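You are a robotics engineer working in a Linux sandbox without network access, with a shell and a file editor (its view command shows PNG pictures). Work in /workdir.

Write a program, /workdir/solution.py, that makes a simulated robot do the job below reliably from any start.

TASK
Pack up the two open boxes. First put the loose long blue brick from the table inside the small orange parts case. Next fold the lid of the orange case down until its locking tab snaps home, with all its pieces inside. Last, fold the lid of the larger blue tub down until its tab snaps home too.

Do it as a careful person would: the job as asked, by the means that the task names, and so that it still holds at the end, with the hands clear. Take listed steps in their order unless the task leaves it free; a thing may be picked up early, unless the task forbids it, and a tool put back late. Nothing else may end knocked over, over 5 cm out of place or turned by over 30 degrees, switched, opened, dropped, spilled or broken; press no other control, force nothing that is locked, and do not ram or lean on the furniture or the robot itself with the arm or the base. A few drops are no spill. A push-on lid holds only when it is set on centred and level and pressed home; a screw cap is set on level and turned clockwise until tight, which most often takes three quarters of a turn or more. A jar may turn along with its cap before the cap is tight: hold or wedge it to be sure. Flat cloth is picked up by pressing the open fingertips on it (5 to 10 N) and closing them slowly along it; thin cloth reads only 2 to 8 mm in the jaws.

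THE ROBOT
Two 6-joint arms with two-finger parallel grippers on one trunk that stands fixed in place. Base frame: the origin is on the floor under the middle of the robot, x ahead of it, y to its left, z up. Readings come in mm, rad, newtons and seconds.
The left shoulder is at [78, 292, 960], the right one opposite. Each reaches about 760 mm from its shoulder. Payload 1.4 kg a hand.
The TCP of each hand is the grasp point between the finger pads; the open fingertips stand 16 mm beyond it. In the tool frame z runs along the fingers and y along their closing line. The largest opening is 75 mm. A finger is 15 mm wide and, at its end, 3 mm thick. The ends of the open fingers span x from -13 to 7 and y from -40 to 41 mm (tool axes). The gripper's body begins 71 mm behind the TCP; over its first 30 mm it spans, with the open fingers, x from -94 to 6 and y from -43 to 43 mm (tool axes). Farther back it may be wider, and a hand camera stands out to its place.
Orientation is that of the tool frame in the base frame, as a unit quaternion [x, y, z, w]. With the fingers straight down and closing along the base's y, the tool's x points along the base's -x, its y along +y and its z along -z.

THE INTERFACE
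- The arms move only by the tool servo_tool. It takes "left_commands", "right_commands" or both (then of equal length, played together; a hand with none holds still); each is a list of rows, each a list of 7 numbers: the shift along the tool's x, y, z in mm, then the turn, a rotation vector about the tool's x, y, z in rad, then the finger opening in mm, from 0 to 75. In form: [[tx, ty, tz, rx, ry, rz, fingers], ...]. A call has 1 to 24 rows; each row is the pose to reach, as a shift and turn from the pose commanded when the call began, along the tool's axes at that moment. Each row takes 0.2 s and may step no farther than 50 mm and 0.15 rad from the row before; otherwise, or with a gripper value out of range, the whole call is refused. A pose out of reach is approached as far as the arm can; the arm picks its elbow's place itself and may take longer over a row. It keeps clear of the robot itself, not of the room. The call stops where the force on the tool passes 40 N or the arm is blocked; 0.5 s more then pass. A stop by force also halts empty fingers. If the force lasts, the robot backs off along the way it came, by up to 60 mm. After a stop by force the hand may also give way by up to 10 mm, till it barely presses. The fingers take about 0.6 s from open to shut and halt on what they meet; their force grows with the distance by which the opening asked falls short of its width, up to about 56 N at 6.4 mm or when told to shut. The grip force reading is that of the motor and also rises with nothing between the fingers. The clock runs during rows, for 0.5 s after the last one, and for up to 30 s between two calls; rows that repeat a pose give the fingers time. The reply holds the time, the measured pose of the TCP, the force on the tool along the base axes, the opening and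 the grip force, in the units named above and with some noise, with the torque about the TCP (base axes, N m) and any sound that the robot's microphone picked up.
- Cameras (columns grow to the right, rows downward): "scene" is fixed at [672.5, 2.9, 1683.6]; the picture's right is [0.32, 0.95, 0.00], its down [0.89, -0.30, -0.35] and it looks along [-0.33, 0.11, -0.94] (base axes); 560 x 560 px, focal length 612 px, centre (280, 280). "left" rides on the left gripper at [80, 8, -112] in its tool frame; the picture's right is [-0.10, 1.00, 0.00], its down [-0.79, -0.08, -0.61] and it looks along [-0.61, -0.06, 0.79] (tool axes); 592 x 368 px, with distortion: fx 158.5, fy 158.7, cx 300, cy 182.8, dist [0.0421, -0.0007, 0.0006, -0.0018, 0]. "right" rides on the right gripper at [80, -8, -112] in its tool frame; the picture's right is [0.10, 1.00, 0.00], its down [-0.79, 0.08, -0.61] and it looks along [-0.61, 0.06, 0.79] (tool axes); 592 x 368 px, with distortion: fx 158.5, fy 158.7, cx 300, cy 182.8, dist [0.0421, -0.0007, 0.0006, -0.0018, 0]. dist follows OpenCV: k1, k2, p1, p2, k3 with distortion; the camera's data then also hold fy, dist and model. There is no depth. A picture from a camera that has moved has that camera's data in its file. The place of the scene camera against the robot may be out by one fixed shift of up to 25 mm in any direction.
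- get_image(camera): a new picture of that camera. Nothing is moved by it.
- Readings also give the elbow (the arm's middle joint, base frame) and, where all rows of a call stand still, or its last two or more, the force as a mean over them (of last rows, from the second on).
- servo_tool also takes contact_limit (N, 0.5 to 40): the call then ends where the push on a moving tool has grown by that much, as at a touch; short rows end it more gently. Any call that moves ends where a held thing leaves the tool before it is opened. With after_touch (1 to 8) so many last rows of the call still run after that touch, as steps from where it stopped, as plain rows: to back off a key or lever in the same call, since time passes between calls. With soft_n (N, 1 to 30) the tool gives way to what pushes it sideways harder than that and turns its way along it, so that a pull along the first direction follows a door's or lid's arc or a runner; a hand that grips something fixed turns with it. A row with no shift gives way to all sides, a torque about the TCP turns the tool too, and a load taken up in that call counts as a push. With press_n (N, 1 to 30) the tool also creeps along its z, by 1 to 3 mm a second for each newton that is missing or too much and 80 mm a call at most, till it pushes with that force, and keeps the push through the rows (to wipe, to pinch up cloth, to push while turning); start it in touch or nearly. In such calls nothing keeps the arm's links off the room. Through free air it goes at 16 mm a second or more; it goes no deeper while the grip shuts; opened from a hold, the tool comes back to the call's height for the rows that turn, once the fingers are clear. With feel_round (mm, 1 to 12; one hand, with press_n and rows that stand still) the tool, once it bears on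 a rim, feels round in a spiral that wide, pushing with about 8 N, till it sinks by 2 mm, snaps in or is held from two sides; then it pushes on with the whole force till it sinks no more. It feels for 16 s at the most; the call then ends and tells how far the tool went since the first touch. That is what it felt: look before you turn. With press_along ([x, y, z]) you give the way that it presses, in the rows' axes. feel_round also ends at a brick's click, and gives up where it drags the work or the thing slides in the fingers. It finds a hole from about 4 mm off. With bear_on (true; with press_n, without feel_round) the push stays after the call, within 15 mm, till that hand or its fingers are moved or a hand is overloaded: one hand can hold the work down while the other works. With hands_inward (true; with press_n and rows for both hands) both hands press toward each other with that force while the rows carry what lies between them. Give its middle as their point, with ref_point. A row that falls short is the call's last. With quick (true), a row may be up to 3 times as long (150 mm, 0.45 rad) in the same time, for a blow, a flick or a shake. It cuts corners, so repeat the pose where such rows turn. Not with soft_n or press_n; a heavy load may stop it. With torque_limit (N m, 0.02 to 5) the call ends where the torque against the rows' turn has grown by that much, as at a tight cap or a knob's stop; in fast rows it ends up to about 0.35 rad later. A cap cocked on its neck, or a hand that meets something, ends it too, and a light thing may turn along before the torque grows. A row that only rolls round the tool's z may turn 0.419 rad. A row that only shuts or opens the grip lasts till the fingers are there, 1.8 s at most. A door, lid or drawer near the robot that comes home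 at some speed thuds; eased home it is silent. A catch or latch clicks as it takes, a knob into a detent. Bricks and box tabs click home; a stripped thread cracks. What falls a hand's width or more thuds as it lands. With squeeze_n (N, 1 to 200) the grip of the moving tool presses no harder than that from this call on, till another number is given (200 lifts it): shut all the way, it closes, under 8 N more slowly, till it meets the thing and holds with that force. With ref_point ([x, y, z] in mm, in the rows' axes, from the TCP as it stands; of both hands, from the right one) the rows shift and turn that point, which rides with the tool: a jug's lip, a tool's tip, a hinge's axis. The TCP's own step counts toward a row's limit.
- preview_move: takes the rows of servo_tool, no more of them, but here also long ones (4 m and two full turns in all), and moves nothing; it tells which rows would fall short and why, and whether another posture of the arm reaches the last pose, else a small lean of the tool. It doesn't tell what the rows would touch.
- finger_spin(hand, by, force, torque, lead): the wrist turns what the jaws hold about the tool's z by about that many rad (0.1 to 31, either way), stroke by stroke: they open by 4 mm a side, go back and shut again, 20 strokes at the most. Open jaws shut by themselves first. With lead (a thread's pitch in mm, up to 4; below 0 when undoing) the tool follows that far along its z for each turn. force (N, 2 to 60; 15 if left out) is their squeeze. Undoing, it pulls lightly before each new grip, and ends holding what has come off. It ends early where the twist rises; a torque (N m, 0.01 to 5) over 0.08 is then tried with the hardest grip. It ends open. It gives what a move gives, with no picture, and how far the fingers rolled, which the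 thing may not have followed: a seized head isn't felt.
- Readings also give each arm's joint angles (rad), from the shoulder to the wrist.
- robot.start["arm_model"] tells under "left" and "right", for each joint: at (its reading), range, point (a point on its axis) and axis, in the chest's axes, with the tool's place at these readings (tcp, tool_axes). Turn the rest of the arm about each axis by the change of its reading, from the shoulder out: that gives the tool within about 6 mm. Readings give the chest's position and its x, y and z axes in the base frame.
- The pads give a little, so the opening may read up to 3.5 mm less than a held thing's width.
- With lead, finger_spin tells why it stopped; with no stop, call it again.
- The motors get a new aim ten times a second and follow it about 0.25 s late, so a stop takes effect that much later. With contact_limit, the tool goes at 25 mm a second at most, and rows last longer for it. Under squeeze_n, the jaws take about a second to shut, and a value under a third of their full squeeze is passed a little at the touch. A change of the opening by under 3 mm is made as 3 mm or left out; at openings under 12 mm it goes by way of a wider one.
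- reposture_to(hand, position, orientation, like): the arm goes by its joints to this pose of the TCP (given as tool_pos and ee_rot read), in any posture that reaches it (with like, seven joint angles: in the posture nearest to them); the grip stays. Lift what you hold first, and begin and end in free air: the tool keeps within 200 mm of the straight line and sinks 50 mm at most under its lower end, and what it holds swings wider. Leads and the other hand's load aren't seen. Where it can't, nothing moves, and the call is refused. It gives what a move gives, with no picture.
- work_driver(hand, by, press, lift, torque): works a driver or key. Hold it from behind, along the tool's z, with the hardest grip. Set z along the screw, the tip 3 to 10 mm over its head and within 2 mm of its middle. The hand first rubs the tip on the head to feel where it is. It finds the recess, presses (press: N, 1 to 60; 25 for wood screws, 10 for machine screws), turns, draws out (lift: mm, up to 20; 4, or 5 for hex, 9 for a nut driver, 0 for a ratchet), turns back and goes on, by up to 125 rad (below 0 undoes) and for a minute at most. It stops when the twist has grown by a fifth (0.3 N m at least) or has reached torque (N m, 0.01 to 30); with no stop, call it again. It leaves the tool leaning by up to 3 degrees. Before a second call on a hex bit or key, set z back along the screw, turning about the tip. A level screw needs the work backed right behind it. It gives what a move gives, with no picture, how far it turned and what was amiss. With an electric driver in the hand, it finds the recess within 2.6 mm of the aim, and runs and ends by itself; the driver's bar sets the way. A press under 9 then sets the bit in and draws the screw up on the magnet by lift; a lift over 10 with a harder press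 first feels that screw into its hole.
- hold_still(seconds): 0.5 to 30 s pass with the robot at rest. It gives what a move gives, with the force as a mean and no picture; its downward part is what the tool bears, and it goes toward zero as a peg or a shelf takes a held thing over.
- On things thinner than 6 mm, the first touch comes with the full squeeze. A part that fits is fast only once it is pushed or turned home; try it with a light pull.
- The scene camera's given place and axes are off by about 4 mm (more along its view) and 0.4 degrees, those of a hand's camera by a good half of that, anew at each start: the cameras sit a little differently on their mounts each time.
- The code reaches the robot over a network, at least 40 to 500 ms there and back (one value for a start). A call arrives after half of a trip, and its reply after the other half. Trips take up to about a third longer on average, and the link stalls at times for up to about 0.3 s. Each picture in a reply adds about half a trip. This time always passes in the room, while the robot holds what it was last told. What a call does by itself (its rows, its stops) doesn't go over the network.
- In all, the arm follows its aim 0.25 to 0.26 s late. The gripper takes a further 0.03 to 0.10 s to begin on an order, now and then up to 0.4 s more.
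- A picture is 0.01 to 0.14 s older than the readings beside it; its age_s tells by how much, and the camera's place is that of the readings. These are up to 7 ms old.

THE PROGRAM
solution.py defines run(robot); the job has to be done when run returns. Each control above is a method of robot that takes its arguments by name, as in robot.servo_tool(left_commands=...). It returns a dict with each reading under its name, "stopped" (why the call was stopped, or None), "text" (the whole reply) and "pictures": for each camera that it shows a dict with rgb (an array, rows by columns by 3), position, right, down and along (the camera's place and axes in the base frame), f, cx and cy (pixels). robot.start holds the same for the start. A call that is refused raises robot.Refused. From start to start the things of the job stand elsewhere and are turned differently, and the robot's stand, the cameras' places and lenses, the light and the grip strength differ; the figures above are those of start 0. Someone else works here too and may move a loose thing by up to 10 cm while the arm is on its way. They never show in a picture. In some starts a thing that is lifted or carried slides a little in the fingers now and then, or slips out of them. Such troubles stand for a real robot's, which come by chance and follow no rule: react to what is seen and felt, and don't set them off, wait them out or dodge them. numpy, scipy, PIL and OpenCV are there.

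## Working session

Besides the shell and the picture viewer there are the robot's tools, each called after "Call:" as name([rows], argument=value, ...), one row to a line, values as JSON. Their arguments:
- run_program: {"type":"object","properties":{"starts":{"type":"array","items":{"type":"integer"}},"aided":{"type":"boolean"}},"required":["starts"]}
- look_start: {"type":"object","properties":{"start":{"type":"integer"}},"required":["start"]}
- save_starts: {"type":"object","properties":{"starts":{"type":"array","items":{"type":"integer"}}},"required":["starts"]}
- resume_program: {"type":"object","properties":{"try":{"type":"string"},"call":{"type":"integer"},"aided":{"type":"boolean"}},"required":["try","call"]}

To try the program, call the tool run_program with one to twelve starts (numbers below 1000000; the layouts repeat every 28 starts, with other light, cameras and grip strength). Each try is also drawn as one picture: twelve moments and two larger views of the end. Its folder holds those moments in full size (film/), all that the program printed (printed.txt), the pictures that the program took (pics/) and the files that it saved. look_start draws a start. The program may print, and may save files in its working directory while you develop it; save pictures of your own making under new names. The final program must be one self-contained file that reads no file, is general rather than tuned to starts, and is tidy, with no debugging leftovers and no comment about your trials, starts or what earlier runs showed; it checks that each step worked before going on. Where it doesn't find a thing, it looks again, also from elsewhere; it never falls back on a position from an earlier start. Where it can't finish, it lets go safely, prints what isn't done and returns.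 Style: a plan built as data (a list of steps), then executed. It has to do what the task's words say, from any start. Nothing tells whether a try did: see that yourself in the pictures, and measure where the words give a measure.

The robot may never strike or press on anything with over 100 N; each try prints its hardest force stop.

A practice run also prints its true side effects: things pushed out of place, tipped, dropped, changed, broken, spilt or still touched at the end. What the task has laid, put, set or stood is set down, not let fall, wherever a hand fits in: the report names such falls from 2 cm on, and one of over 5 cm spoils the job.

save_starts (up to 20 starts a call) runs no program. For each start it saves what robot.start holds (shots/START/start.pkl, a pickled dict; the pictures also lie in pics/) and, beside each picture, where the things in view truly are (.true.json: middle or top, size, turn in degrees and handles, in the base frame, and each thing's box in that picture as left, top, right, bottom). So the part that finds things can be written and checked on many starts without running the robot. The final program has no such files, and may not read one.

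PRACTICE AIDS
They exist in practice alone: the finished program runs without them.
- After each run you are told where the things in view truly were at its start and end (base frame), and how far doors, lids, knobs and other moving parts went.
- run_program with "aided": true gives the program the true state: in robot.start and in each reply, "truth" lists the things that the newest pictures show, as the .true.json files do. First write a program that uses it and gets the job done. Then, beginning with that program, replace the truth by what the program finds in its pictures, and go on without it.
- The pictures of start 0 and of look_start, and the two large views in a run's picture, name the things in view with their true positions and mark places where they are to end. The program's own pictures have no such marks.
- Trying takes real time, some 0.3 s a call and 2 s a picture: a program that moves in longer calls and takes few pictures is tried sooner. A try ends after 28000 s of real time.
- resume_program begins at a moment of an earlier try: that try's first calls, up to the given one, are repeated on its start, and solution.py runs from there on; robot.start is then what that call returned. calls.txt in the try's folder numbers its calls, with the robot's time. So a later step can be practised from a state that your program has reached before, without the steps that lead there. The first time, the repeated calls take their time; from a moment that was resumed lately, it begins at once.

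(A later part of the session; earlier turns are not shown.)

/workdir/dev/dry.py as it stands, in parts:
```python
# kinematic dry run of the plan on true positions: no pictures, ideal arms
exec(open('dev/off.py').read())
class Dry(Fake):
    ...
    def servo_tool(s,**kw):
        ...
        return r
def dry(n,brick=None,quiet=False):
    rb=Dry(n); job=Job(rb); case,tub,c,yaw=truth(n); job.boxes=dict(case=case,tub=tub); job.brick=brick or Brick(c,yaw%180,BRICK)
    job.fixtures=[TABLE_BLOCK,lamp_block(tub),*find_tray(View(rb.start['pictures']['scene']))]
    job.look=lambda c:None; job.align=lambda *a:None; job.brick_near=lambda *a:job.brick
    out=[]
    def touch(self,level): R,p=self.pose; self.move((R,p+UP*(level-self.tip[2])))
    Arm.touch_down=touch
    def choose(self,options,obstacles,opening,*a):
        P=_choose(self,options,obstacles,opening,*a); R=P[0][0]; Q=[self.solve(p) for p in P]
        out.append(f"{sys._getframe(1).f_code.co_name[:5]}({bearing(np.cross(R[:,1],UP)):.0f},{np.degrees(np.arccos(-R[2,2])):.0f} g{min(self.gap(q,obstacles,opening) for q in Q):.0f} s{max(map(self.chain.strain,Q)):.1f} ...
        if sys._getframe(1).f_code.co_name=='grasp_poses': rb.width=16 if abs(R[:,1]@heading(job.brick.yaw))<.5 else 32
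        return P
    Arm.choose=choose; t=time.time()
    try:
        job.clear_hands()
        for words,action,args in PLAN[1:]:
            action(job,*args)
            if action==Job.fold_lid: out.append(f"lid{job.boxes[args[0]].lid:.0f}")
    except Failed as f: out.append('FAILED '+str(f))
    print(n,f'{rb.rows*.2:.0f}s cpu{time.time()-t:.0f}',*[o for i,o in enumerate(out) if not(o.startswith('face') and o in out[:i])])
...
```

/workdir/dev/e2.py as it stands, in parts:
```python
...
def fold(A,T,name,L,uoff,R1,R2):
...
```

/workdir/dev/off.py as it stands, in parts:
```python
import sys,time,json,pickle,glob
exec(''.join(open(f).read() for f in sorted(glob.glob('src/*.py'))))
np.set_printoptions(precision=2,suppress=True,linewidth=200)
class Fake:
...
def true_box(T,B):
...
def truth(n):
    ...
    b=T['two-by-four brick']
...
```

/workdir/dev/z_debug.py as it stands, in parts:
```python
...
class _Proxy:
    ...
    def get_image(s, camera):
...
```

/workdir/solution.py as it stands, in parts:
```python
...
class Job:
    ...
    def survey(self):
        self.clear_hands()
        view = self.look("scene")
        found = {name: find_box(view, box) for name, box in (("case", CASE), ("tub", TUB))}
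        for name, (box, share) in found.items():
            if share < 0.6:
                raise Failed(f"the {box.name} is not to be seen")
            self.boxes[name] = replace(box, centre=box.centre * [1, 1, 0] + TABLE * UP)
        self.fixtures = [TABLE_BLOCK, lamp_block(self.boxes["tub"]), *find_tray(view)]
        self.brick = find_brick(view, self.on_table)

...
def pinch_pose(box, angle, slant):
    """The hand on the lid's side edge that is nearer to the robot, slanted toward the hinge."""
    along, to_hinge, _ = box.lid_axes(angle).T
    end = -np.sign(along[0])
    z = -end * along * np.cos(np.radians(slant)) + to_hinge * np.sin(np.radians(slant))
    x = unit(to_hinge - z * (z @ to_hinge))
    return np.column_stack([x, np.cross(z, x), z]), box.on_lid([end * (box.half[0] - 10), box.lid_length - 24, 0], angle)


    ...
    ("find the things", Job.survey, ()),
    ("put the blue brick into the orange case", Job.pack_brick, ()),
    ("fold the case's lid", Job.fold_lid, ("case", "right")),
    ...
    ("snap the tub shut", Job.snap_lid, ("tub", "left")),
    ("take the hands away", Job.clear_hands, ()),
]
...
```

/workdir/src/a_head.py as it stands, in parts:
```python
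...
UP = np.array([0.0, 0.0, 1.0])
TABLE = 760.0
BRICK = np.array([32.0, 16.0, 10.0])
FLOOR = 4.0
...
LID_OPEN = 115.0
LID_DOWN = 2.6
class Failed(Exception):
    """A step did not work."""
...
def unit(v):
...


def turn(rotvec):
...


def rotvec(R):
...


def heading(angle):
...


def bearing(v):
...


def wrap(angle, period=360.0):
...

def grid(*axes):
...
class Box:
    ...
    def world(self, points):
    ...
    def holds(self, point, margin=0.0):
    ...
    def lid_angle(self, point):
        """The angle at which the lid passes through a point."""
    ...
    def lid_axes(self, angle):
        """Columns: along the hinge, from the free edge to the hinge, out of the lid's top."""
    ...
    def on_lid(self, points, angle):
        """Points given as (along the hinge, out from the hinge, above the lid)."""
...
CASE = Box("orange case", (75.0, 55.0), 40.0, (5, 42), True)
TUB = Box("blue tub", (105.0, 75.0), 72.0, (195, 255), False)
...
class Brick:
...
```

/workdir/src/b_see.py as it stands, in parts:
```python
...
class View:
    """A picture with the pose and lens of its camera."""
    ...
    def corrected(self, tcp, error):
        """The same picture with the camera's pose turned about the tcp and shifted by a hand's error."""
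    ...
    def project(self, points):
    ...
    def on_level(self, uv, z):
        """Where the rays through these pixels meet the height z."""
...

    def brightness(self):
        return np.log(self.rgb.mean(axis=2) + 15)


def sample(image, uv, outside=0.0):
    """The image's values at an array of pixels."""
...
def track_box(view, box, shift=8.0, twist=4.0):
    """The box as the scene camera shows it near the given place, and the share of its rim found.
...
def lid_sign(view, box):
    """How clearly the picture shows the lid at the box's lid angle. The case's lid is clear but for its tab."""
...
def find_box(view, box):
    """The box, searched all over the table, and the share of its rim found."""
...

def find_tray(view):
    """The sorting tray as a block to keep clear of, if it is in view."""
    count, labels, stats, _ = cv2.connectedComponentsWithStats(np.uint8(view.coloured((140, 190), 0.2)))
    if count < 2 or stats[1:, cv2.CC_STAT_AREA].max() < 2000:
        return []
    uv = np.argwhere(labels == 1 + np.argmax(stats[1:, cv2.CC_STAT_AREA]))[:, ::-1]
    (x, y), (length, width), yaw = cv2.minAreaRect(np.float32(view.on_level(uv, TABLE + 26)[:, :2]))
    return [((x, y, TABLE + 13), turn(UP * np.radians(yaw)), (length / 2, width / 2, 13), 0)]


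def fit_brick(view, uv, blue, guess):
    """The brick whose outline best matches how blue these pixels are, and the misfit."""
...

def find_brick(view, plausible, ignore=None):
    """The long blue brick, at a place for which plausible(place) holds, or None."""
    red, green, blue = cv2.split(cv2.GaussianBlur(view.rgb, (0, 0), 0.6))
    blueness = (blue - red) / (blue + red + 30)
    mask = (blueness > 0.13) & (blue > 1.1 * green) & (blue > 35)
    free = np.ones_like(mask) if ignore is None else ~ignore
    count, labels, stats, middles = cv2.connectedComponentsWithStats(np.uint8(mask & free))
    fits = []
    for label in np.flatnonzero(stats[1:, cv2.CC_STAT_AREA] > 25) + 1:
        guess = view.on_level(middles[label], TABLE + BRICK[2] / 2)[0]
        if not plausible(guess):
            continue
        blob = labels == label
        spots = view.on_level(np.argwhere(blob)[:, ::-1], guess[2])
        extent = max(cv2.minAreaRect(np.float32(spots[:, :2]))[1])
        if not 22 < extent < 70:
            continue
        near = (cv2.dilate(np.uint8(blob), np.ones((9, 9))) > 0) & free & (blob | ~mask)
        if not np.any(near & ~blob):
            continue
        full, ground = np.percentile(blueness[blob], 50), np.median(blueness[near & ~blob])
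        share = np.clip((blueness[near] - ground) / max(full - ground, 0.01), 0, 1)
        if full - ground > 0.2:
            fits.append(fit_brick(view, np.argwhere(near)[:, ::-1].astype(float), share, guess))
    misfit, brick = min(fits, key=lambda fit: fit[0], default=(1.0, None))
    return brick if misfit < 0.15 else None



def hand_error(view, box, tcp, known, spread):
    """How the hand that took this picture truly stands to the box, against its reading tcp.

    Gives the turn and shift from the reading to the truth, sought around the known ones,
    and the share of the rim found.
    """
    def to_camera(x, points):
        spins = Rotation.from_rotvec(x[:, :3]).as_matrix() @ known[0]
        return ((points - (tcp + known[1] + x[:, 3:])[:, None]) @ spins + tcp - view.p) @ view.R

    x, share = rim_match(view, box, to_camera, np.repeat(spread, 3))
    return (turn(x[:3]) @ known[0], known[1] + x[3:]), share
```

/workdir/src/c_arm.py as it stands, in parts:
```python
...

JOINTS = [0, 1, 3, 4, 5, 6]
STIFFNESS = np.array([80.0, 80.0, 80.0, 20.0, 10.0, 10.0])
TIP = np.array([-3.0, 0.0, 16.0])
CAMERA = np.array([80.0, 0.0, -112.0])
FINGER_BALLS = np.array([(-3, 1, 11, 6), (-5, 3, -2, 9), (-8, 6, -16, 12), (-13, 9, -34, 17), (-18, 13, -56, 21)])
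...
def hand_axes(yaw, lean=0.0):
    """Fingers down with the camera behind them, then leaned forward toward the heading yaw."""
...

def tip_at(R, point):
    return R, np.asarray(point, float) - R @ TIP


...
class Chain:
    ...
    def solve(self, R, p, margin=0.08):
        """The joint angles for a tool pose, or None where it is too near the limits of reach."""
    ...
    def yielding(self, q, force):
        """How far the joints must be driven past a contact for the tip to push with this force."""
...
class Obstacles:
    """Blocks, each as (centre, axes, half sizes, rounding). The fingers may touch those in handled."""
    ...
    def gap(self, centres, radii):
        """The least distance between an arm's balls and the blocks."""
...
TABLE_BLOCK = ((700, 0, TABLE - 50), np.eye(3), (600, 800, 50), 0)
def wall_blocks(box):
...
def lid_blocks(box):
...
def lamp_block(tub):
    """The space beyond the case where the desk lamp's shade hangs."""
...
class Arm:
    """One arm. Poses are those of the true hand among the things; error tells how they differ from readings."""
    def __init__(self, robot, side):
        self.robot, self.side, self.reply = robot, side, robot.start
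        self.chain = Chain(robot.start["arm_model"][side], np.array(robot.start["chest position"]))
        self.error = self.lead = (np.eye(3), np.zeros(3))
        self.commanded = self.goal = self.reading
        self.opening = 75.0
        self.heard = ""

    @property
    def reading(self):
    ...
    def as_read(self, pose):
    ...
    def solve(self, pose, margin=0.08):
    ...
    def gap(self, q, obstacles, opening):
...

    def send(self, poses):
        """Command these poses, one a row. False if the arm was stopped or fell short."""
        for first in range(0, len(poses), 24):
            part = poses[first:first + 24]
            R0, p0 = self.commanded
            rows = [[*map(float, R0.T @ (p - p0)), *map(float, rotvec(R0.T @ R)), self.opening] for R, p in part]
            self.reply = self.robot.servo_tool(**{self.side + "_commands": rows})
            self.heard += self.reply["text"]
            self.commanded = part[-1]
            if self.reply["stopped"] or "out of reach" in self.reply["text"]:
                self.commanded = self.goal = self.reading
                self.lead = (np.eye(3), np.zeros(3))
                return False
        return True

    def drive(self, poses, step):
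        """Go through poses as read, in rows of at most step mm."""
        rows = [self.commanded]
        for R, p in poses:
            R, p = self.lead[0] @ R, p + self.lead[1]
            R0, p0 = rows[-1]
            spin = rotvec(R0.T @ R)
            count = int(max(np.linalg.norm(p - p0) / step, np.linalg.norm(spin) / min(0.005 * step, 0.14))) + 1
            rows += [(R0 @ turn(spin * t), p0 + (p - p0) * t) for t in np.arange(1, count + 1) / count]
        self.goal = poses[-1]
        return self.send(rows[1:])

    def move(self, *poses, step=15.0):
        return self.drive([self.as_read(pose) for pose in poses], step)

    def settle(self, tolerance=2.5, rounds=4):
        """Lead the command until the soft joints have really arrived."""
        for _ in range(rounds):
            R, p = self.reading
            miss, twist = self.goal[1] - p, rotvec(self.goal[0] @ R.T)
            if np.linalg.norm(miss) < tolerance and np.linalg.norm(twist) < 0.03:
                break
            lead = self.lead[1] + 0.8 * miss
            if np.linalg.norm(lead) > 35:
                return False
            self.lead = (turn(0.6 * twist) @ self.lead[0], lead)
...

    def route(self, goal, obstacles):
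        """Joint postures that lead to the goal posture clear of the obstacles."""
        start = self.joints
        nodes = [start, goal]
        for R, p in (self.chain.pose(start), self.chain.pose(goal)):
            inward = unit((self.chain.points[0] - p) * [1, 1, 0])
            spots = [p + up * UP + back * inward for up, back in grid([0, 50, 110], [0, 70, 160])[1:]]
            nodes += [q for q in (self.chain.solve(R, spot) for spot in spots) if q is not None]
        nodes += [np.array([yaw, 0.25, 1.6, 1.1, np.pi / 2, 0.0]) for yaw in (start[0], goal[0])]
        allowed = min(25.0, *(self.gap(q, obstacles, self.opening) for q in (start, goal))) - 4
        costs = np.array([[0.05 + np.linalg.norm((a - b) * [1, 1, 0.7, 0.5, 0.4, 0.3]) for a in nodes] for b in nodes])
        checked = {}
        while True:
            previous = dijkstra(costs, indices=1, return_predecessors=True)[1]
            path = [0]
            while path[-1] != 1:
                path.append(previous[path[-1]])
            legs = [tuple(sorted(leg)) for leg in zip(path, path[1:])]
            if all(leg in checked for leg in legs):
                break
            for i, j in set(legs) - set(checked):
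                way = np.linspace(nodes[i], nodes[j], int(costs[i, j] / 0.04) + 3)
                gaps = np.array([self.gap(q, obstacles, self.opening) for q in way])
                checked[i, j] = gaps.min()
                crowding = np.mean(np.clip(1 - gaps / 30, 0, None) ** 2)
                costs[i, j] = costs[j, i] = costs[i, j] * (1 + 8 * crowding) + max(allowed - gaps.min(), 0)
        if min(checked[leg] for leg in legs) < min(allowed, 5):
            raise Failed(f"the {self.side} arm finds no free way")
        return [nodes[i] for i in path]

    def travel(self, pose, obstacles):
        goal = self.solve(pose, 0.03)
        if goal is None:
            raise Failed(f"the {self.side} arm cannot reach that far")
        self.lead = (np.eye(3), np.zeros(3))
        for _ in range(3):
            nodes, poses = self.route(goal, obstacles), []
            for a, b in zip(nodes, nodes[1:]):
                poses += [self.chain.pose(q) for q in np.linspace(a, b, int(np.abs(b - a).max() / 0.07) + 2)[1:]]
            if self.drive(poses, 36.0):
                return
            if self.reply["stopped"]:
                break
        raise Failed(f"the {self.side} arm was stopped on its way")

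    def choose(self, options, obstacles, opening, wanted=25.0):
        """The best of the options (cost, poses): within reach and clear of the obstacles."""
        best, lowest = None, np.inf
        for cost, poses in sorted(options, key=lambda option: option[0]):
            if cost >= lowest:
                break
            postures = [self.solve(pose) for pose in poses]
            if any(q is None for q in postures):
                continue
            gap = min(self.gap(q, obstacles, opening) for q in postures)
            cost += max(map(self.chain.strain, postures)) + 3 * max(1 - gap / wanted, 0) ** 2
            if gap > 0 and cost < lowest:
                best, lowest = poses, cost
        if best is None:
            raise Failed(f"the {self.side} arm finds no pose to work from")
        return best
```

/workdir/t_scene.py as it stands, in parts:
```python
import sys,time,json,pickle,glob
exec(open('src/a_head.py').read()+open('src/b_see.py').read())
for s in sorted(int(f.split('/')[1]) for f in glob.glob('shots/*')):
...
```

View /workdir/v/m.jpg

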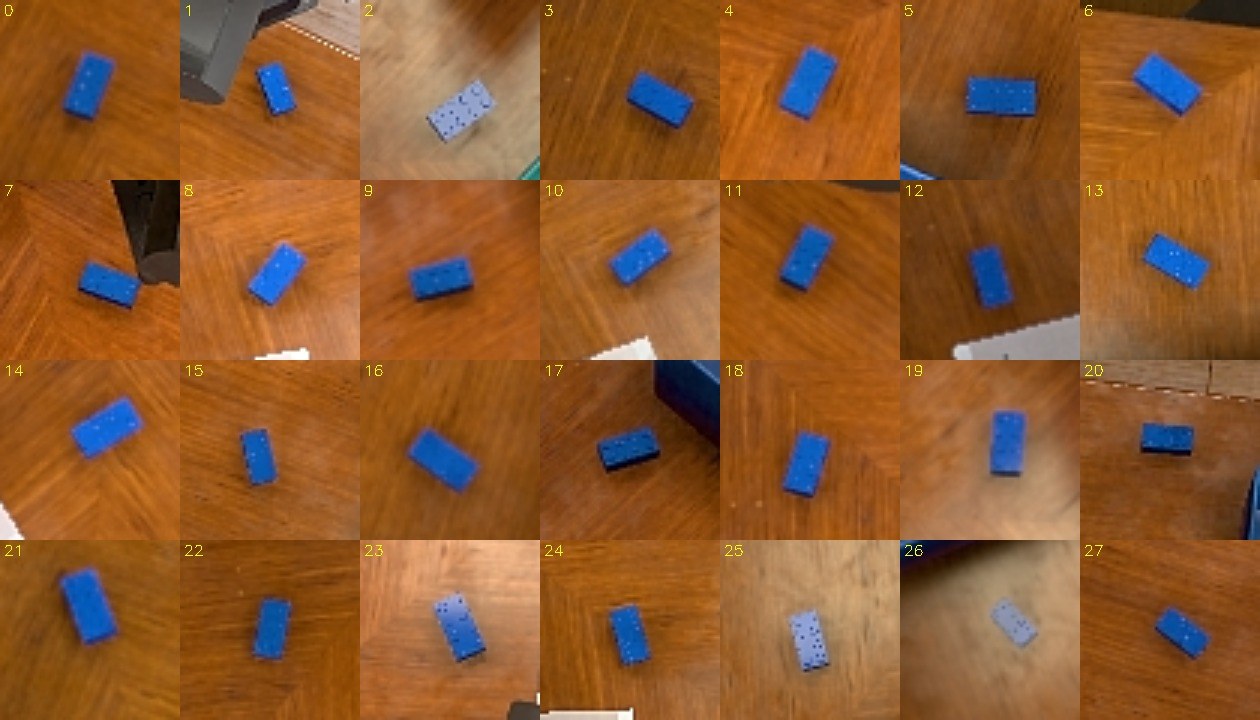

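```bash
cd /workdir; python - <<'E'
s=open('src/b_see.py').read()
a=s.index('def find_brick('); b=s.index('def hand_error(')
s=s[:a]+'''def find_brick(view, plausible):
    """The long blue brick, at a place for which plausible(place) holds, or None."""
    blueness, fits = view.blueness(), []
    for least in (0.3, 0.1, -0.05):  # glare may leave the brick pale
        mask = view.blue(least)
        count, labels, stats, middles = cv2.connectedComponentsWithStats(np.uint8(mask))
        for label in np.flatnonzero(stats[1:, cv2.CC_STAT_AREA] > 25) + 1:
            guess = view.on_level(middles[label], TABLE + BRICK[2] / 2)[0]
            if not plausible(guess):
                continue
            blob = labels == label
            spots = view.on_level(np.argwhere(blob)[:, ::-1], guess[2])
            around = (cv2.dilate(np.uint8(blob), np.ones((9, 9))) > 0) & ~mask
            if not (22 < max(cv2.minAreaRect(np.float32(spots[:, :2]))[1]) < 70 and around.any()):
                continue
            full, ground = np.median(blueness[blob]), np.median(blueness[around])
            if full - ground > 0.2:
                share = np.clip((blueness[blob | around] - ground) / (full - ground), 0, 1)
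                fits.append(fit_brick(view, np.argwhere(blob | around)[:, ::-1].astype(float), share, guess))
        misfit, brick = min(fits, key=lambda fit: fit[0], default=(1.0, None))
        if misfit < 0.08:
            break
    return brick if misfit < 0.15 else None


def compartment(case, half):
    """Points over the floor of one half (-1 or 1) of the case, a millimetre apart."""
    return case.world(grid(half * np.arange(4, case.half[0] - 3), np.arange(3 - case.half[1], case.half[1] - 2), [FLOOR + 8]))


def emptier_half(view, case):
    tint = np.log(view.rgb[..., 0] + 20) - np.log(view.rgb[..., 1] + 20)
    return min((-1, 1), key=lambda half: sample(tint, view.project(compartment(case, half))).std())


def shows_brick(view, case, empty):
    """Whether the blue brick lies in the case. In the half that was empty, even a pale blue counts."""
    return any(sample(np.float32(view.blue(least)), view.project(compartment(case, half))).sum() > 150
               for half, least in ((empty, 0.0), (-empty, 0.4)))


'''+s[b:]
s=s.replace('''    def brightness(self):''','''    def blueness(self):
        red, _, blue = cv2.split(cv2.GaussianBlur(self.rgb, (0, 0), 0.6))
        return (blue - red) / (blue + red + 30)

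    def blue(self, least):
        _, green, blue = cv2.split(cv2.GaussianBlur(self.rgb, (0, 0), 0.6))
        return (self.blueness() > least) & (blue > (1.05 + least / 2) * green) & (blue > 30)

    def brightness(self):''')
open('src/b_see.py','w').write(s)

s=open('src/c_arm.py').read()
a=s.index('    def send(self'); b=s.index('    def route(self')
s=s[:a]+'''    def send(self, poses):
        """Command these poses as read, one a row."""
        for first in range(0, len(poses), 16):
            part = poses[first:first + 16]
            R0, p0 = self.commanded
            rows = [[*map(float, R0.T @ (p - p0)), *map(float, rotvec(R0.T @ R)), self.opening] for R, p in part]
            self.reply = self.robot.servo_tool(**{self.side + "_commands": rows})
            self.clicked |= "click" in self.reply["text"]
            self.commanded = part[-1]
            if self.reply["stopped"] or "out of reach" in self.reply["text"]:
                self.commanded = self.goal = self.reading
                self.lead = NO_OFFSET
                raise Failed(f"the {self.side} arm stopped short ({self.reply['stopped'] or 'out of reach'})")

    def drive(self, poses, step):
        """Go through poses as read, in rows of at most step mm."""
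        rows = [self.commanded]
        for R, p in poses:
            R, p = self.lead[0] @ R, p + self.lead[1]
            R0, p0 = rows[-1]
            spin = rotvec(R0.T @ R)
            count = int(max(np.linalg.norm(p - p0) / step, np.linalg.norm(spin) / min(0.005 * step, 0.12))) + 1
            rows += [(R0 @ turn(spin * t), p0 + (p - p0) * t) for t in np.arange(1, count + 1) / count]
        self.goal = poses[-1]
        self.send(rows[1:])

    def move(self, *poses, step=12.0):
        self.drive([self.as_read(pose) for pose in poses], step)

    def rise(self, height):
        R, p = self.pose
        self.lead = NO_OFFSET
        self.move((R, p + height * UP))

    def settle(self, tolerance=3.0):
        """Lead the command until the soft joints have really arrived."""
        for _ in range(4):
            R, p = self.reading
            miss, twist = self.goal[1] - p, rotvec(self.goal[0] @ R.T)
            if np.linalg.norm(miss) < tolerance and np.linalg.norm(twist) < 0.03:
                return
            lead = self.lead[1] + 0.8 * miss
            if np.linalg.norm(lead) > 40:
                raise Failed(f"something holds the {self.side} arm back")
            self.lead = (turn(0.6 * twist) @ self.lead[0], lead)
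            self.drive([self.goal], 15.0)

    def grip(self, opening):
        self.opening = float(opening)
        self.send([self.commanded] * 3)

    def touch_down(self, level):
        """Lower the fingertips onto what lies at this height, and learn the hand's height from the touch."""
        R, p = self.goal
        drop = lowest(self.error[0] @ R, p + self.error[1]) - level
        for depth in range(0, 42, 7):
            before = self.reading[1][2]
            self.drive([(R, p - (drop + depth) * UP)], 6.0)
            if depth and before - self.reading[1][2] < 2:
                break
        height = lowest(*self.pose) - level
        if abs(height) > 16:
            raise Failed(f"the {self.side} hand meets nothing at the height it expects")
        self.error = self.error[0], self.error[1] - height * UP

    def press_until_click(self):
        """Push straight down, harder and harder, and ease off the same way."""
        joints, (R0, p0), tip = self.joints, self.reading, self.tip
        R1, p1 = self.chain.pose(joints)
        self.lead = NO_OFFSET
        way = [self.reading]
        for force in range(8, HARDEST_PRESS + 1, 4):
            R, p = self.chain.pose(joints + self.chain.yielding(joints, -force * self.error[0].T @ UP))
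            pose = R @ R1.T @ R0, p - p1 + p0
            if self.clicked or np.linalg.norm((self.tip - tip)[:2]) > 14 or self.chain.solve(*pose, 0.04) is None:
                break
            way.append(pose)
            self.drive([pose], 8.0)
        self.drive(way[::-1], 20.0)

'''+s[b:]
s=s.replace('''        self.error = self.lead = (np.eye(3), np.zeros(3))
''','''        self.error = self.lead = NO_OFFSET
''').replace('''        self.heard = ""
''','''        self.clicked = self.aligned = False
''')
a=s.index('        self.lead = (np.eye(3), np.zeros(3))\n        for _ in range(3):'); b=s.index('    def choose(')
s=s[:a]+'''        nodes, poses = self.route(goal, obstacles), []
        for a, b in zip(nodes, nodes[1:]):
            poses += [self.chain.pose(q) for q in np.linspace(a, b, int(np.abs(b - a).max() / 0.07) + 2)[1:]]
        self.lead = NO_OFFSET
        self.drive(poses, 36.0)

'''+s[b:]
s=s.replace('''CAMERA = np.array''','''PAD = np.array([-1.0, 0.0, 11.0])
CAMERA = np.array''',1)
s=s.replace('''JOINTS = [0, 1, 3, 4, 5, 6]
''','''NO_OFFSET = (np.eye(3), np.zeros(3))
HARDEST_PRESS = 36
JOINTS = [0, 1, 3, 4, 5, 6]
''')
s=s.replace('''def tip_at(R, point):
    return R, np.asarray(point, float) - R @ TIP
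''','''def pose_with(part, R, point):
    """The pose that has a part of the hand at a point."""
    return R, point - R @ part


def lowest(R, p):
    """The height of the fingertips' lowest corner."""
    return p[2] + R[2] @ TIP - 8 * abs(R[2, 0])
''')
s=s.replace("np.clip(1 - gaps / 30, 0, None)","np.clip(1 - gaps / 45, 0, None)")
s=s.replace("best, lowest = None, np.inf","best, least = None, np.inf").replace("cost >= lowest","cost >= least").replace("cost < lowest","cost < least").replace("best, lowest = poses","best, least = poses")
open('src/c_arm.py','w').write(s)
E
cat > src/d_steps.py <<'E'


# ---------------------------------------------------------------- the job

BRICK_OPENING = 54.0
FORK_OPENING = 40.0


def pinch_pose(box, angle, slant):
    """The hand on the lid's side edge that is nearer to the robot, slanted toward the hinge."""
    along, to_hinge, _ = box.lid_axes(angle).T
    end = -np.sign(along[0])
    z = -end * along * np.cos(np.radians(slant)) + to_hinge * np.sin(np.radians(slant))
    x = unit(to_hinge - z * (z @ to_hinge))
    return np.column_stack([x, np.cross(z, x), z]), box.on_lid([end * (box.half[0] - 10), box.lid_length - 24, 0], angle)


def backed(pose, distance, up=0.0):
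    return pose[0], pose[1] - distance * pose[0][:, 2] + up * UP


def folding_ways(box):
    """Ways to fold a lid: up to it, round the hinge as far as the wrist turns, on with open fingers, and away."""
    for slant, last, low in grid(range(0, 40, 6), range(30, 76, 5), (12, 18, 24, 30)):
        pinched = [pinch_pose(box, angle, slant) for angle in np.linspace(box.lid - 2, last, 8)]
        R, offset = pinched[-1][0], FORK_OPENING / 2 * box.lid_axes(last)[:, 2]
        forked = [(R, pinch_pose(box, angle, slant)[1] + offset) for angle in np.linspace(last, low, 3)]
        yield last / 60 + low / 25, [backed(pinched[0], 55), *pinched, *forked, backed(forked[-1], 55, 10)]


class Job:
    """What is known of the table, and the actions that the plan is made of."""

    def __init__(self, robot):
        self.robot = robot
        self.arms = {side: Arm(robot, side) for side in ("left", "right")}
        self.boxes = {}
        self.fixtures = [TABLE_BLOCK]
        self.shut = set()
        self.brick = self.empty_half = self.carrier = None

    def look(self, camera):
        return View(self.robot.get_image(camera=camera)["pictures"][camera])

    def obstacles(self, handled=(), without_lid=None):
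        blocks = list(self.fixtures)
        for name, box in self.boxes.items():
            blocks += wall_blocks(box) + ([] if name == without_lid else lid_blocks(box))
        return Obstacles(blocks, handled)

    def park(self, arm):
        out = 1 if arm.side == "left" else -1
        pose = hand_axes(30 * out), np.array([250.0, 420.0 * out, 1000.0])
        if np.linalg.norm(arm.pose[1] - pose[1]) > 40:
            arm.travel(pose, self.obstacles())

    def let_go(self):
        """Set down what is held and lift the hands off what they touch."""
        carrier, self.carrier = self.carrier, None
        if carrier and carrier.width > 5:
            self.set_aside(carrier)
        for arm in self.arms.values():
            if arm.gap(arm.joints, self.obstacles(), arm.opening) < 10:
                arm.grip(max(arm.opening, 25) if arm.width > 0.8 else arm.opening)
                arm.rise(45)

    def clear_hands(self):
        self.let_go()
        for arm in self.arms.values():
            self.park(arm)

    # ---- finding things

    def survey(self):
        """Find the boxes and the brick in the scene camera's picture."""
        self.clear_hands()
        view = self.look("scene")
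        for name, kind in (("case", CASE), ("tub", TUB)):
            if name not in self.shut:
                box, share = find_box_again(view, self.boxes[name]) if name in self.boxes else find_box(view, kind)
                if share < 0.6:
                    raise Failed(f"the {box.name} is not to be seen")
                if name == "case" and self.empty_half is None:
                    self.empty_half = emptier_half(view, box)
                self.boxes[name] = replace(box, centre=box.centre * [1, 1, 0] + TABLE * UP)
        if len(self.fixtures) == 1:
            self.fixtures += [lamp_block(self.boxes["tub"]), *find_tray(view)]
        self.brick = find_brick(view, self.on_table)

    def on_table(self, place):
        return 150 < place[0] < 760 and abs(place[1]) < 500 and not any(b.holds(place) for b in self.boxes.values())

    def hand_view(self, arm):
        return self.look(arm.side).corrected(arm.reading[1], arm.error)

    def peer(self, arm, place, distance, best_yaw):
        """Bring a hand's camera to where it sees a place from about this distance."""
        options = []
        for yaw, lean, far in grid(best_yaw + np.arange(-45, 46, 15), [20, 30, 40, 50], [1.0, 1.15, 1.3, 1.5]):
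            camera = place - far * distance * hand_axes(yaw, lean + 12)[:, 2]
            cost = abs(yaw - best_yaw) / 60 + abs(lean - 30) / 40 + far
            options.append((cost, [pose_with(CAMERA, hand_axes(yaw, lean), camera)]))
        arm.travel(*arm.choose(options, self.obstacles(), arm.opening, 35 if arm.aligned else 60), self.obstacles())

    def align(self, arm, name, spread):
        """Tie a hand to a box by a picture from where the hand stands."""
        view, box = self.look(arm.side), self.boxes[name]
        error, share = hand_error(view, box, arm.reading[1], arm.error, spread)
        if share < 0.7:
            raise Failed(f"the {arm.side} hand does not see the {box.name} where it was")
        arm.error, arm.aligned = error, True
        for other in self.arms.values():
            if not other.aligned:
                other.error = np.eye(3), error[1] * [1, 1, 0]
        return view.corrected(arm.reading[1], error)

    def face(self, arm, name):
        """Look at a box from close by and tie the hand to it."""
        box = self.boxes[name]
        self.peer(arm, box.centre + box.height * UP, 70 + 1.9 * box.half[0], 45.0 if arm.side == "right" else -10.0)
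        return self.align(arm, name, (0.04, 10.0))

    def seek_brick(self):
        """Search the table beside the tub with the hand cameras."""
        for side, spot in (("right", (230, 90, 0)), ("right", (70, 190, 0)), ("left", (220, -60, 0))):
            arm, place = self.arms[side], self.boxes["tub"].world(spot)
            self.park(self.arms["left" if side == "right" else "right"])
            self.peer(arm, place, 280.0, bearing(place - arm.chain.points[0]))
            brick = find_brick(self.hand_view(arm), self.on_table)
            if brick:
                return brick
        raise Failed("the blue brick is not to be seen")

    def brick_near(self, arm, place, within):
        brick = find_brick(self.hand_view(arm), lambda p: self.on_table(p) and np.linalg.norm(p - place) < within)
        if brick is None:
            raise Failed("the blue brick is not where it was")
        return brick

    # ---- the brick

    def grasp_poses(self, arm, brick):
        """The hand above the brick and round it."""
        options = []
        for quarter, skew, lean in grid(range(4), (-18, -9, 0, 9, 18), range(0, 41, 5)):
            R, p = pose_with(PAD, hand_axes(brick.yaw + 90 * quarter + skew, lean), brick.centre)
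            options.append((0.8 * (quarter % 2) + abs(skew) / 20 + lean / 60, [(R, p + 40 * UP), (R, p)]))
        return arm.choose(options, self.obstacles([TABLE_BLOCK]), BRICK_OPENING, 15.0)

    def pick_brick(self, arm, brick):
        arm.opening = BRICK_OPENING
        for _ in range(4):
            above, (R, _) = self.grasp_poses(arm, brick)
            arm.travel(above, self.obstacles())
            arm.settle()
            aimed, brick = brick, self.brick_near(arm, brick.centre, 140)
            if np.linalg.norm(brick.centre - aimed.centre) < 15 and abs(wrap(brick.yaw - aimed.yaw, 180)) < 8:
                break
        else:
            raise Failed("the blue brick does not stay in its place")
        lengthwise = abs(R[:, 1] @ heading(brick.yaw)) > 0.7
        aim = brick.centre
        for _ in range(4):
            arm.move(pose_with(PAD, R, aim + 25 * UP))
            arm.touch_down(TABLE)
            brick = self.brick_near(arm, brick.centre, 40)
            miss = (brick.centre - arm.pose[1] - arm.pose[0] @ PAD) * [1, 1, 0]
            if abs(miss @ R[:, 1]) < 7 and np.linalg.norm(np.cross(miss, R[:, 1])) < (3.5 if lengthwise else 5):
                break
            arm.move(pose_with(PAD, R, aim + 35 * UP))
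            aim = aim + miss
        arm.grip(0)
        self.carrier = arm
        arm.rise(45)
        if not -5 < arm.width - brick.size[0 if lengthwise else 1] < 3:
            raise Failed("the fingers do not hold the blue brick")

    def release(self, arm, level, above):
        """Lower the held brick until it stands on this height, open the fingers and lift them off."""
        arm.touch_down(level)
        if arm.width < 5:
            raise Failed("the blue brick has slipped from the fingers")
        arm.grip(arm.width + 12)
        self.carrier, arm.lead = None, NO_OFFSET
        arm.move(backed(above, 0, 10))

    def set_aside(self, arm):
        """Set the held brick down beside the tub, where both arms reach it."""
        spot = self.boxes["tub"].world([230, 10, BRICK[2] / 2])
        middle = np.mean([bearing(spot - a.chain.points[0]) for a in self.arms.values()])
        poses = (pose_with(PAD, hand_axes(middle + skew, lean), spot + 30 * UP) for skew, lean in grid((0, -20, 20), (10, 20, 30)))
        above, = arm.choose([(n / 10, [pose]) for n, pose in enumerate(poses)], self.obstacles([TABLE_BLOCK]), arm.width)
        arm.travel(above, self.obstacles())
        self.release(arm, TABLE, above)
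        return Brick(spot, middle, BRICK)

    def place_brick(self, arm):
        case, options = self.boxes["case"], []
        for skew, lean, x in grid(range(-40, 41, 10), range(5, 41, 5), (31, 37, 43)):
            R = hand_axes(wrap(case.yaw - 45, 180) + 45 + skew, lean)
            poses = [pose_with(PAD, R, case.world([self.empty_half * x, 0, z])) for z in (case.height + 28, 30, FLOOR + 5)]
            options.append((abs(skew) / 60 + abs(lean - 18) / 40 + abs(x - 37) / 30, poses))
        above, inside, _ = arm.choose(options, self.obstacles([TABLE_BLOCK]), arm.width + 8, 15.0)
        arm.travel(above, self.obstacles())
        self.align(arm, "case", (0.025, 6.0))
        arm.move(above)
        arm.settle(5.0)
        arm.move(inside)
        self.release(arm, TABLE + FLOOR, above)

    def brick_packed(self):
        return shows_brick(self.face(self.arms["right"], "case"), self.boxes["case"], self.empty_half)

    def pack_brick(self):
        left, right = self.arms["left"], self.arms["right"]
        if self.brick_packed():
            return
        brick = self.brick or self.seek_brick()
        try:
            self.grasp_poses(right, brick)
        except Failed:
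            self.park(right)
            self.face(left, "tub")
            self.pick_brick(left, brick)
            brick = self.set_aside(left)
        self.park(left)
        self.pick_brick(right, brick)
        self.place_brick(right)
        if not self.brick_packed():
            raise Failed("the blue brick is not to be seen in the case")

    # ---- the lids

    def fold_lid(self, name):
        """Pinch the lid by its side edge, turn it about its hinge and ease it down."""
        arm, box = self.arms["right"], self.boxes[name]
        if box.lid < 45:
            return
        self.face(arm, name)
        before, *way, after = arm.choose(list(folding_ways(box)), self.obstacles(without_lid=name), FORK_OPENING, 20.0)
        pinched, forked = way[:-3], way[-3:]
        arm.opening = 60.0
        arm.travel(before, self.obstacles())
        arm.settle(4.0)
        arm.move(pinched[0])
        arm.settle(4.0)
        try:
            arm.grip(0)
            if not 0.8 < arm.width < 7:
                raise Failed(f"the fingers do not hold the lid of the {box.name}")
            arm.move(*pinched[1:], step=8.0)
            if arm.width < 0.8:
                raise Failed(f"the lid of the {box.name} has slipped from the fingers")
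        except Failed:
            arm.grip(FORK_OPENING)
            arm.move(backed(arm.pose, 55))
            raise
        self.boxes[name] = replace(box, lid=LID_DOWN)
        arm.opening = FORK_OPENING
        arm.move(forked[0], forked[0], *forked, step=8.0)
        arm.lead = NO_OFFSET
        arm.move(after)

    def snap_lid(self, name, side):
        """Press the lid home beside its tab with the shut fingertips."""
        self.fold_lid(name)
        arm, box = self.arms[side], self.boxes[name]
        self.park(self.arms["left" if side == "right" else "right"])
        arm.opening = 0.0
        self.face(arm, name)
        spot = box.on_lid([0, box.lid_length - 15, 1.5], LID_DOWN)
        radial, options = bearing(spot - arm.chain.points[0]), []
        for skew, lean in grid(range(-60, 61, 15), range(0, 41, 5)):
            R = hand_axes(radial + skew, lean)
            options.append((lean / 40 + abs(skew) / 200, [pose_with(TIP, R, spot + up * UP) for up in (45, 22, 0)]))
        above, near, _ = arm.choose(options, self.obstacles(wall_blocks(box), name), 0.0)
        arm.travel(above, self.obstacles())
        arm.move(near)
        arm.settle()
        arm.clicked = False
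        arm.touch_down(spot[2])
        arm.press_until_click()
        arm.rise(50)
        if not arm.clicked:
            raise Failed(f"the tab of the {box.name} has not snapped home")
        self.shut.add(name)


# ---------------------------------------------------------------- the plan

PLAN = [
    # what is to be done, the action, its arguments, how often it may be tried
    ("find the boxes", Job.survey, (), 3),
    ("put the blue brick into the orange case", Job.pack_brick, (), 7),
    ("fold down the lid of the orange case", Job.fold_lid, ("case",), 4),
    ("snap the orange case shut", Job.snap_lid, ("case", "right"), 4),
    ("fold down the lid of the blue tub", Job.fold_lid, ("tub",), 4),
    ("snap the blue tub shut", Job.snap_lid, ("tub", "left"), 4),
    ("take the hands away", Job.clear_hands, (), 3),
]


def carry_out(job, words, action, arguments, tries):
    """Do one step; after a trouble, look at the table afresh and try again."""
    for attempt in range(tries):
        try:
            if attempt and action not in (Job.survey, Job.clear_hands):
                job.survey()
            action(job, *arguments)
            return True
        except (Failed, job.robot.Refused) as trouble:
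            print(f"{words}: {trouble}")
    return False


def run(robot):
    job = Job(robot)
    for number, step in enumerate(PLAN):
        if not carry_out(job, *step):
            carry_out(job, *PLAN[-1])
            print("Not done:", "; ".join(words for words, *_ in PLAN[number:-1] or PLAN[-1:]))
            return
    print("The blue brick is in the orange case, and both boxes are snapped shut.")
E
python - <<'E'
s=open('/workdir/src/b_see.py').read()
s=s.replace('''def find_tray(view):''','''def find_box_again(view, box):
    """A known box that may have been moved or had its lid turned, and the share of its outline found."""
    fits = [track_box(view, replace(box, lid=lid)) for lid in (LID_OPEN, LID_DOWN)]
    if max(share for _, share in fits) < 0.7:
        fits += [find_box(view, replace(box, lid=LID_OPEN)), track_box(view, replace(box, lid=LID_DOWN), 45.0, 12.0)]
    return max(fits, key=lambda fit: fit[1] ** 2 * lid_sign(view, fit[0]))


def find_tray(view):''')
open('/workdir/src/b_see.py','w').write(s)
s=open('/workdir/dev/dry.py').read()
a=s.index('def dry(')
s=s[:a]+'''def dry(n,brick=None,plan=None):
    rb=Dry(n); job=Job(rb); case,tub,c,yaw=truth(n); job.boxes=dict(case=case,tub=tub); job.brick=brick or Brick(c,yaw%180,BRICK); job.empty_half=1
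    job.fixtures=[TABLE_BLOCK,lamp_block(tub),*find_tray(View(rb.start['pictures']['scene']))]
    def align(arm,*a): arm.aligned=True
    job.look=lambda c:None; job.align=align; job.brick_near=lambda arm,p,w:state['b']
    out=[]; state=dict(b=job.brick,k=0)
    def packed(): job.face(job.arms['right'],'case'); state['k']+=1; return state['k']>1
    job.brick_packed=packed
    def aside(arm): state['b']=Job.set_aside(job,arm); return state['b']
    job.set_aside=aside
    def touch(self,level): R,p=self.pose; self.move((R,p+UP*(level-lowest(R,p))))
    Arm.touch_down=touch
    def press(self):
        q=self.joints; F=[f for f in range(8,41,4) if self.chain.solve(*self.chain.pose(q+self.chain.yielding(q,-f*UP)),0.04) is not None]
        out.append(f'F{max(F)}'); self.clicked=True
    Arm.press_until_click=press
    def choose(self,options,obstacles,opening,*a):
        who=sys._getframe(1).f_code.co_name
        P=_choose(self,options,obstacles,opening,*a); R=P[0][0]; Q=[self.solve(p) for p in P]
        g=f"g{min(self.gap(q,obstacles,opening) for q in Q):.0f} s{max(map(self.chain.strain,Q)):.1f}".replace(' s0.0','')
        if who=='fold_lid':
            b=sys._getframe(1).f_locals['box']; rb.width=2.5
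            out.append(f"fold({b.lid_angle(P[8][1]):.0f},{b.lid_angle(P[11][1]-(P[9][1]-P[8][1])):.0f} {g})")
        else: out.append(f"{who[:5]}{self.side[0]}({bearing(np.cross(R[:,1],UP)):.0f},{np.degrees(np.arccos(-R[2,2])):.0f} {g})")
        if who=='grasp_poses': rb.width=16 if abs(R[:,1]@heading(state['b'].yaw))<.7 else 32
        return P
    Arm.choose=choose; t=time.time()
    def route(self,goal,obstacles):
        N=_route(self,goal,obstacles); g=[self.gap(q,obstacles,self.opening) for a,b in zip(N,N[1:]) for q in np.linspace(a,b,20)]
        if min(g)<min(g[0],g[-1],22)-2: out.append(f'!route{min(g):.0f}')
        return N
    Arm.route=route
    try:
        job.clear_hands()
        for words,action,args,_ in PLAN[1:plan]: action(job,*args)
    except Failed as f: out.append('FAILED '+str(f))
    print(n,f'{rb.rows*.2:.0f}s cpu{time.time()-t:.0f}',*[o for i,o in enumerate(out) if not(o.startswith('peer') and i) and not(i and o==out[i-1])])
_choose=Arm.choose; _route=Arm.route
if __name__=='__main__':
    for n in map(int,sys.argv[1:]) if len(sys.argv)>1 else range(28): dry(n)
'''
open('/workdir/dev/dry.py','w').write(s)
E
python dev/dry.py; python t_brick.py | cut -c1-170
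```

```text
0 127s cpu5 peerr(45,40 g65) graspr(141,0 g56) placer(48,30 g10) fold(30,18 g20 s0.5) snap_r(-15,30 g25) F40 fold(30,12 g19) snap_l(5,5 g81 s0.1) F40
1 115s cpu4 peerr(30,40 g58) graspr(1,20 g77) placer(53,20 g19) fold(70,12 g16 s0.1) snap_r(18,20 g47) F40 fold(30,12 g19) snap_l(1,10 g81 s0.1) F40
2 107s cpu4 peerr(30,40 g60) graspr(35,40 g11) placer(55,20 g19) fold(70,12 g17 s0.1) snap_r(23,15 g47) F40 fold(30,12 g19) snap_l(5,5 g81 s0.1) F40
3 107s cpu4 peerr(30,40 g57) graspr(35,0 g72) placer(45,20 g13) fold(75,12 g18 s0.1) snap_r(20,15 g47) F40 fold(30,12 g19) snap_l(5,5 g81 s0.1) F40
4 109s cpu4 peerr(45,40 g50) graspr(37,15 g71) placer(56,20 g19) fold(65,12 g17 s0.2) snap_r(17,15 g47) F40 fold(30,12 g19) snap_l(1,10 g81 s0.1) F40
5 113s cpu5 peerr(45,30 g53) graspr(65,40 g30) placer(33,20 g12) fold(75,12 g18 s0.7) snap_r(16,10 g47 s0.1) F40 fold(30,12 g19) snap_l(0,10 g81 s0.1) F40
6 123s cpu5 peerr(45,30 g60) graspr(103,0 g78) placer(60,25 g14 s0.1) !route19 fold(60,12 g17 s0.6) snap_r(9,35 g26) F40 fold(30,12 g19) snap_l(1,10 g81 s0.1) F40
7 107s cpu4 peerr(30,40 g57) graspr(53,5 g79) placer(45,20 g14) fold(75,12 g18 s0.1) snap_r(20,15 g47) F40 fold(30,12 g19) snap_l(5,5 g81 s0.1) F40
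8 108s cpu4 peerr(30,40 g55) graspr(81,20 g51) placer(45,25 g14) fold(75,12 g18) snap_r(16,20 g47) F40 fold(30,12 g19) snap_l(0,10 g81 s0.1) F40
9 108s cpu3 peerr(30,40 g55) graspr(28,30 g56) placer(45,25 g13) fold(75,12 g18) snap_r(16,20 g47) F40 fold(30,12 g19) snap_l(1,10 g81 s0.1) F40
10 109s cpu3 peerr(45,40 g47) graspr(55,15 g23) placer(45,25 g11) fold(70,12 g16 s0.1) snap_r(8,20 g44) F40 fold(30,12 g19) snap_l(-8,15 g81) F40
11 117s cpu3 peerr(30,40 g53) graspr(-35,0 g78 s0.2) placer(44,20 g19) fold(75,12 g18 s0.1) snap_r(23,20 g47) F40 fold(30,12 g19) snap_l(5,5 g81 s0.1) F40
12 127s cpu4 peerr(45,40 g56) graspr(-47,15 g22) placer(44,25 g14) fold(30,18 g20 s0.9) snap_r(-20,25 g23) F40 fold(30,12 g19) snap_l(0,10 g81 s0.1) F40
13 109s cpu3 peerr(30,40 g57) graspr(91,40 g30 s0.1) placer(45,20 g13) fold(75,12 g18 s0.1) snap_r(20,15 g47) F40 fold(30,12 g19) snap_l(5,5 g81 s0.1) F40
14 127s cpu4 peerr(45,40 g53) graspr(-54,0 g41 s0.1) placer(39,30 g10 s0.2) fold(30,18 g20 s0.3) snap_r(-5,35 g25) F40 fold(30,12 g19) snap_l(1,10 g81 s0.1) F40
15 117s cpu5 peerr(45,40 g51) graspr(-13,40 g30) placer(44,40 g7 s0.2) !route16 fold(55,12 g16 s0.1) snap_r(5,40 g23) F40 fold(30,12 g18) snap_l(-3,20 g80) F40
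16 106s cpu5 peerr(45,40 g55) graspr(29,30 g56 s0.1) placer(45,20 g12) fold(75,12 g18 s0.5) snap_r(20,10 g47) F40 fold(30,12 g19) snap_l(5,5 g81 s0.1) F40
17 112s cpu5 peerr(30,40 g54) graspr(27,40 g20 s0.2) placer(45,25 g13) fold(75,12 g18) snap_r(15,20 g47) F40 fold(30,12 g19) snap_l(0,10 g81 s0.1) F40
18 124s cpu6 peerr(45,40 g51) graspr(118,0 g59) placer(56,25 g14) fold(40,18 g23 s0.9) snap_r(-14,25 g26) F40 fold(30,12 g19) snap_l(5,5 g81 s0.1) F40
19 125s cpu7 peerr(45,50 g46) graspr(-3,40 g18) placer(41,30 g10 s0.1) fold(40,18 g23 s0.5) snap_r(-26,30 g25) F40 fold(30,12 g19) snap_l(-8,15 g81) F40
20 107s cpu4 peerr(45,40 g47) graspr(48,25 g34) placer(45,25 g11) fold(70,12 g16 s0.1) snap_r(8,20 g44) F40 fold(30,12 g19) snap_l(-8,15 g81) F40
21 121s cpu5 peerr(45,40 g60) graspr(-4,5 g64) placer(35,25 g14) fold(30,18 g20 s0.6) snap_r(-6,30 g26) F40 fold(30,12 g19) snap_l(1,10 g81 s0.1) F40
22 108s cpu3 peerr(30,40 g55) graspr(29,0 g78) placer(45,25 g13) fold(75,12 g18) snap_r(15,20 g47) F40 fold(30,12 g19) snap_l(1,10 g81 s0.1) F40
23 108s cpu4 peerr(30,40 g54) graspr(74,5 g60) placer(45,25 g13) fold(75,12 g18) snap_r(15,20 g47) F40 fold(30,12 g19) snap_l(1,10 g81 s0.1) F40
24 119s cpu4 peerr(45,40 g47) graspr(-37,5 g21) placer(45,25 g11) fold(70,12 g16 s0.1) snap_r(8,20 g44) F40 fold(30,12 g19) snap_l(-8,15 g81) F40
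25 109s cpu4 peerr(45,40 g47) graspr(53,15 g40) placer(45,25 g11) fold(70,12 g16 s0.1) snap_r(8,20 g45) F40 fold(30,12 g19) snap_l(-8,15 g81) F40
26 108s cpu4 peerr(45,40 g49) graspr(64,35 g43) placer(45,20 g17) fold(75,12 g18 s0.6) snap_r(26,10 g47 s0.1) F40 fold(30,12 g18) snap_l(10,5 g81) F40
27 106s cpu2 peerr(30,40 g52) graspr(23,25 g68) placer(48,25 g15) fold(55,12 g16 s0.2) snap_r(13,25 g46) F40 fold(30,12 g18) snap_l(-3,20 g80) F40
  0 | [-5. -1.]       -0 16 [0.005]          0.2 | [ 9. -7.]       -0 16 [0.013]          0.2 | [ 4. 53.]        2 16 [0.024]          0.1 [121.  76.  13.]
  1 | [-3.  4.]        0 16 [0.006]          0.2 | [ 6. -4.]       -3 16 [0.023]          0.2 | [ 7. 12.]        3 16 [0.011]          0.1 [122.  76.  13.]
  2 | [ 4. -9.]       -1 16 [0.005]          0.3 | [-38.  26.]      0 16 [0.021]          0.1 | none                  []               0.0 [121.  75.  13.]
  3 | [10. 11.]       -1 16 [0.004]          0.2 | [ 7. -3.]       -3 16 [0.007]          0.1 | [16. 31.]       -6 16 [0.027]          0.2 [121.  76.  13.]
  4 | [-1. -5.]       -1 16 [0.005]          0.2 | none                  [0.153]          0.2 | none                  []               0.0 [121.  77.  13.]
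  5 | [-4.  3.]        0 16 [0.004]          0.2 | [ -3. -17.]     -1 16 [0.012, 0.189]   0.3 | [-13. -10.]      7 16 [0.017]          0.1 [121.  77.  13.]
  6 | [-2. -6.]        1 16 [0.003]          0.2 | [ 18. -11.]      1 16 [0.007]          0.2 | [ -6. -13.]      1 16 [0.029]          0.1 [121.  77.  13.]
  7 | [8. 7.]          1 16 [0.01]           0.2 | [ 5. -9.]        1 16 [0.009]          0.2 | [22. 34.]       -1 16 [0.015]          0.2 [121.  75.  13.]
  8 | [2. 0.]         -1 16 [0.005]          0.2 | [-19.   8.]     -4 16 [0.023]          0.2 | [-33. -23.]      5 16 [0.036]          0.1 [123.  77.  13.]
  9 | [-6. -5.]       -1 16 [0.012]          0.2 | [0. 4.]         -2 16 [0.02]           0.1 | [20. 38.]       -0 16 [0.011]          0.2 [121.  75.  13.]
 10 | [ 2. 10.]        0 16 [0.005]          0.2 | [-5.  2.]       -4 16 [0.012]          0.2 | none                  []               0.0 [123.  76.  13.]
 11 | [-9. -1.]        0 16 [0.006]          0.2 | [ 12. -13.]      0 16 [0.018]          0.2 | [ -5. -21.]     -3 16 [0.024]          0.1 [121.  76.  13.]
 12 | [-1. -2.]        0 16 [0.009]          0.3 | [  6. -19.]     -5 16 [0.03]           0.1 | [11. 15.]        0 16 [0.017]          0.2 [121.  75.  13.]
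 13 | [-6. -3.]        1 16 [0.003]          0.2 | [-6. 10.]       -1 16 [0.015]          0.2 | [43. 46.]       -8 16 [0.006]          0.1 [122.  77.  13.]
 14 | [-13.   6.]      0 16 [0.005]          0.2 | [8. 7.]         -4 16 [0.06]           0.2 | [-20.   3.]      6 16 [0.033]          0.2 [121.  76.  13.]
 15 | [-2. -9.]        1 16 [0.005]          0.2 | [15. -2.]       -1 16 [0.012]          0.1 | [-2. -8.]        3 16 [0.027]          0.2 [121.  76.  13.]
 16 | [5. 1.]         -0 16 [0.006]          0.2 | [-7.  2.]       -1 16 [0.018]          0.2 | [16. 12.]       -3 16 [0.011]          0.1 [122.  78.  13.]
 17 | [-2.  3.]        1 16 [0.01]           0.2 | [-8. -3.]        1 16 [0.035]          0.1 | [-9.  2.]        3 16 [0.025]          0.2 [121.  75.  13.]
 18 | [ 2. -7.]       -0 16 [0.004]          0.2 | [ 15. -28.]      3 16 [0.008]          0.2 | [17. 18.]        1 10 [0.017]          0.1 [122.  76.  13.]
 19 | [7. 6.]         -1 16 [0.01]           0.2 | [22.  5.]        4 16 [0.012]          0.1 | none                  []               0.0 [123.  76.  13.]
 20 | [-10.   4.]      1 16 [0.014]          0.2 | [-13.  10.]     -2 16 [0.008]          0.1 | [ 6. 24.]       -0 16 [0.014]          0.1 [122.  76.  13.]
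 21 | [-13.   4.]      0 16 [0.008]          0.2 | [-6.  1.]       -0 16 [0.013]          0.2 | [10. 18.]        2 16 [0.017]          0.2 [122.  77.  13.]
 22 | [-2. -1.]        0 16 [0.007]          0.2 | [  6. -13.]      2 16 [0.008]          0.1 | [8. 2.]         -0 16 [0.019]          0.2 [121.  76.  13.]
 23 | [ 4. -1.]        0 16 [0.033]          0.2 | [-7. 17.]        0 16 [0.018]          0.1 | [-2. 12.]       -1 16 [0.015]          0.2 [121.  76.  13.]
 24 | [-1. -2.]       -0 16 [0.006]          0.2 | [-13.  16.]     -1 16 [0.024]          0.1 | none                  []               0.0 [121.  75.  13.]
 25 | [-4. -2.]       -0 16 [0.01]           0.3 | [  4. -14.]      2 16 [0.011]          0.1 | [-5. 11.]       -5 16 [0.049]          0.2 [122.  76.  13.]
 26 | [12. -9.]        0 16 [0.007]          0.2 | [-16.  23.]     -4 16 [0.018, 0.289]   0.4 | [ 21. -32.]     -5 16 [0.031]          0.2 [121.  77.  13.]
 27 | [2. 5.]          0 16 [0.005]          0.2 | [-2. 15.]        4 16 [0.012, 0.121]   0.3 | [-2.  5.]        3 16 [0.011]          0.2 [122.  76.  13.]
```

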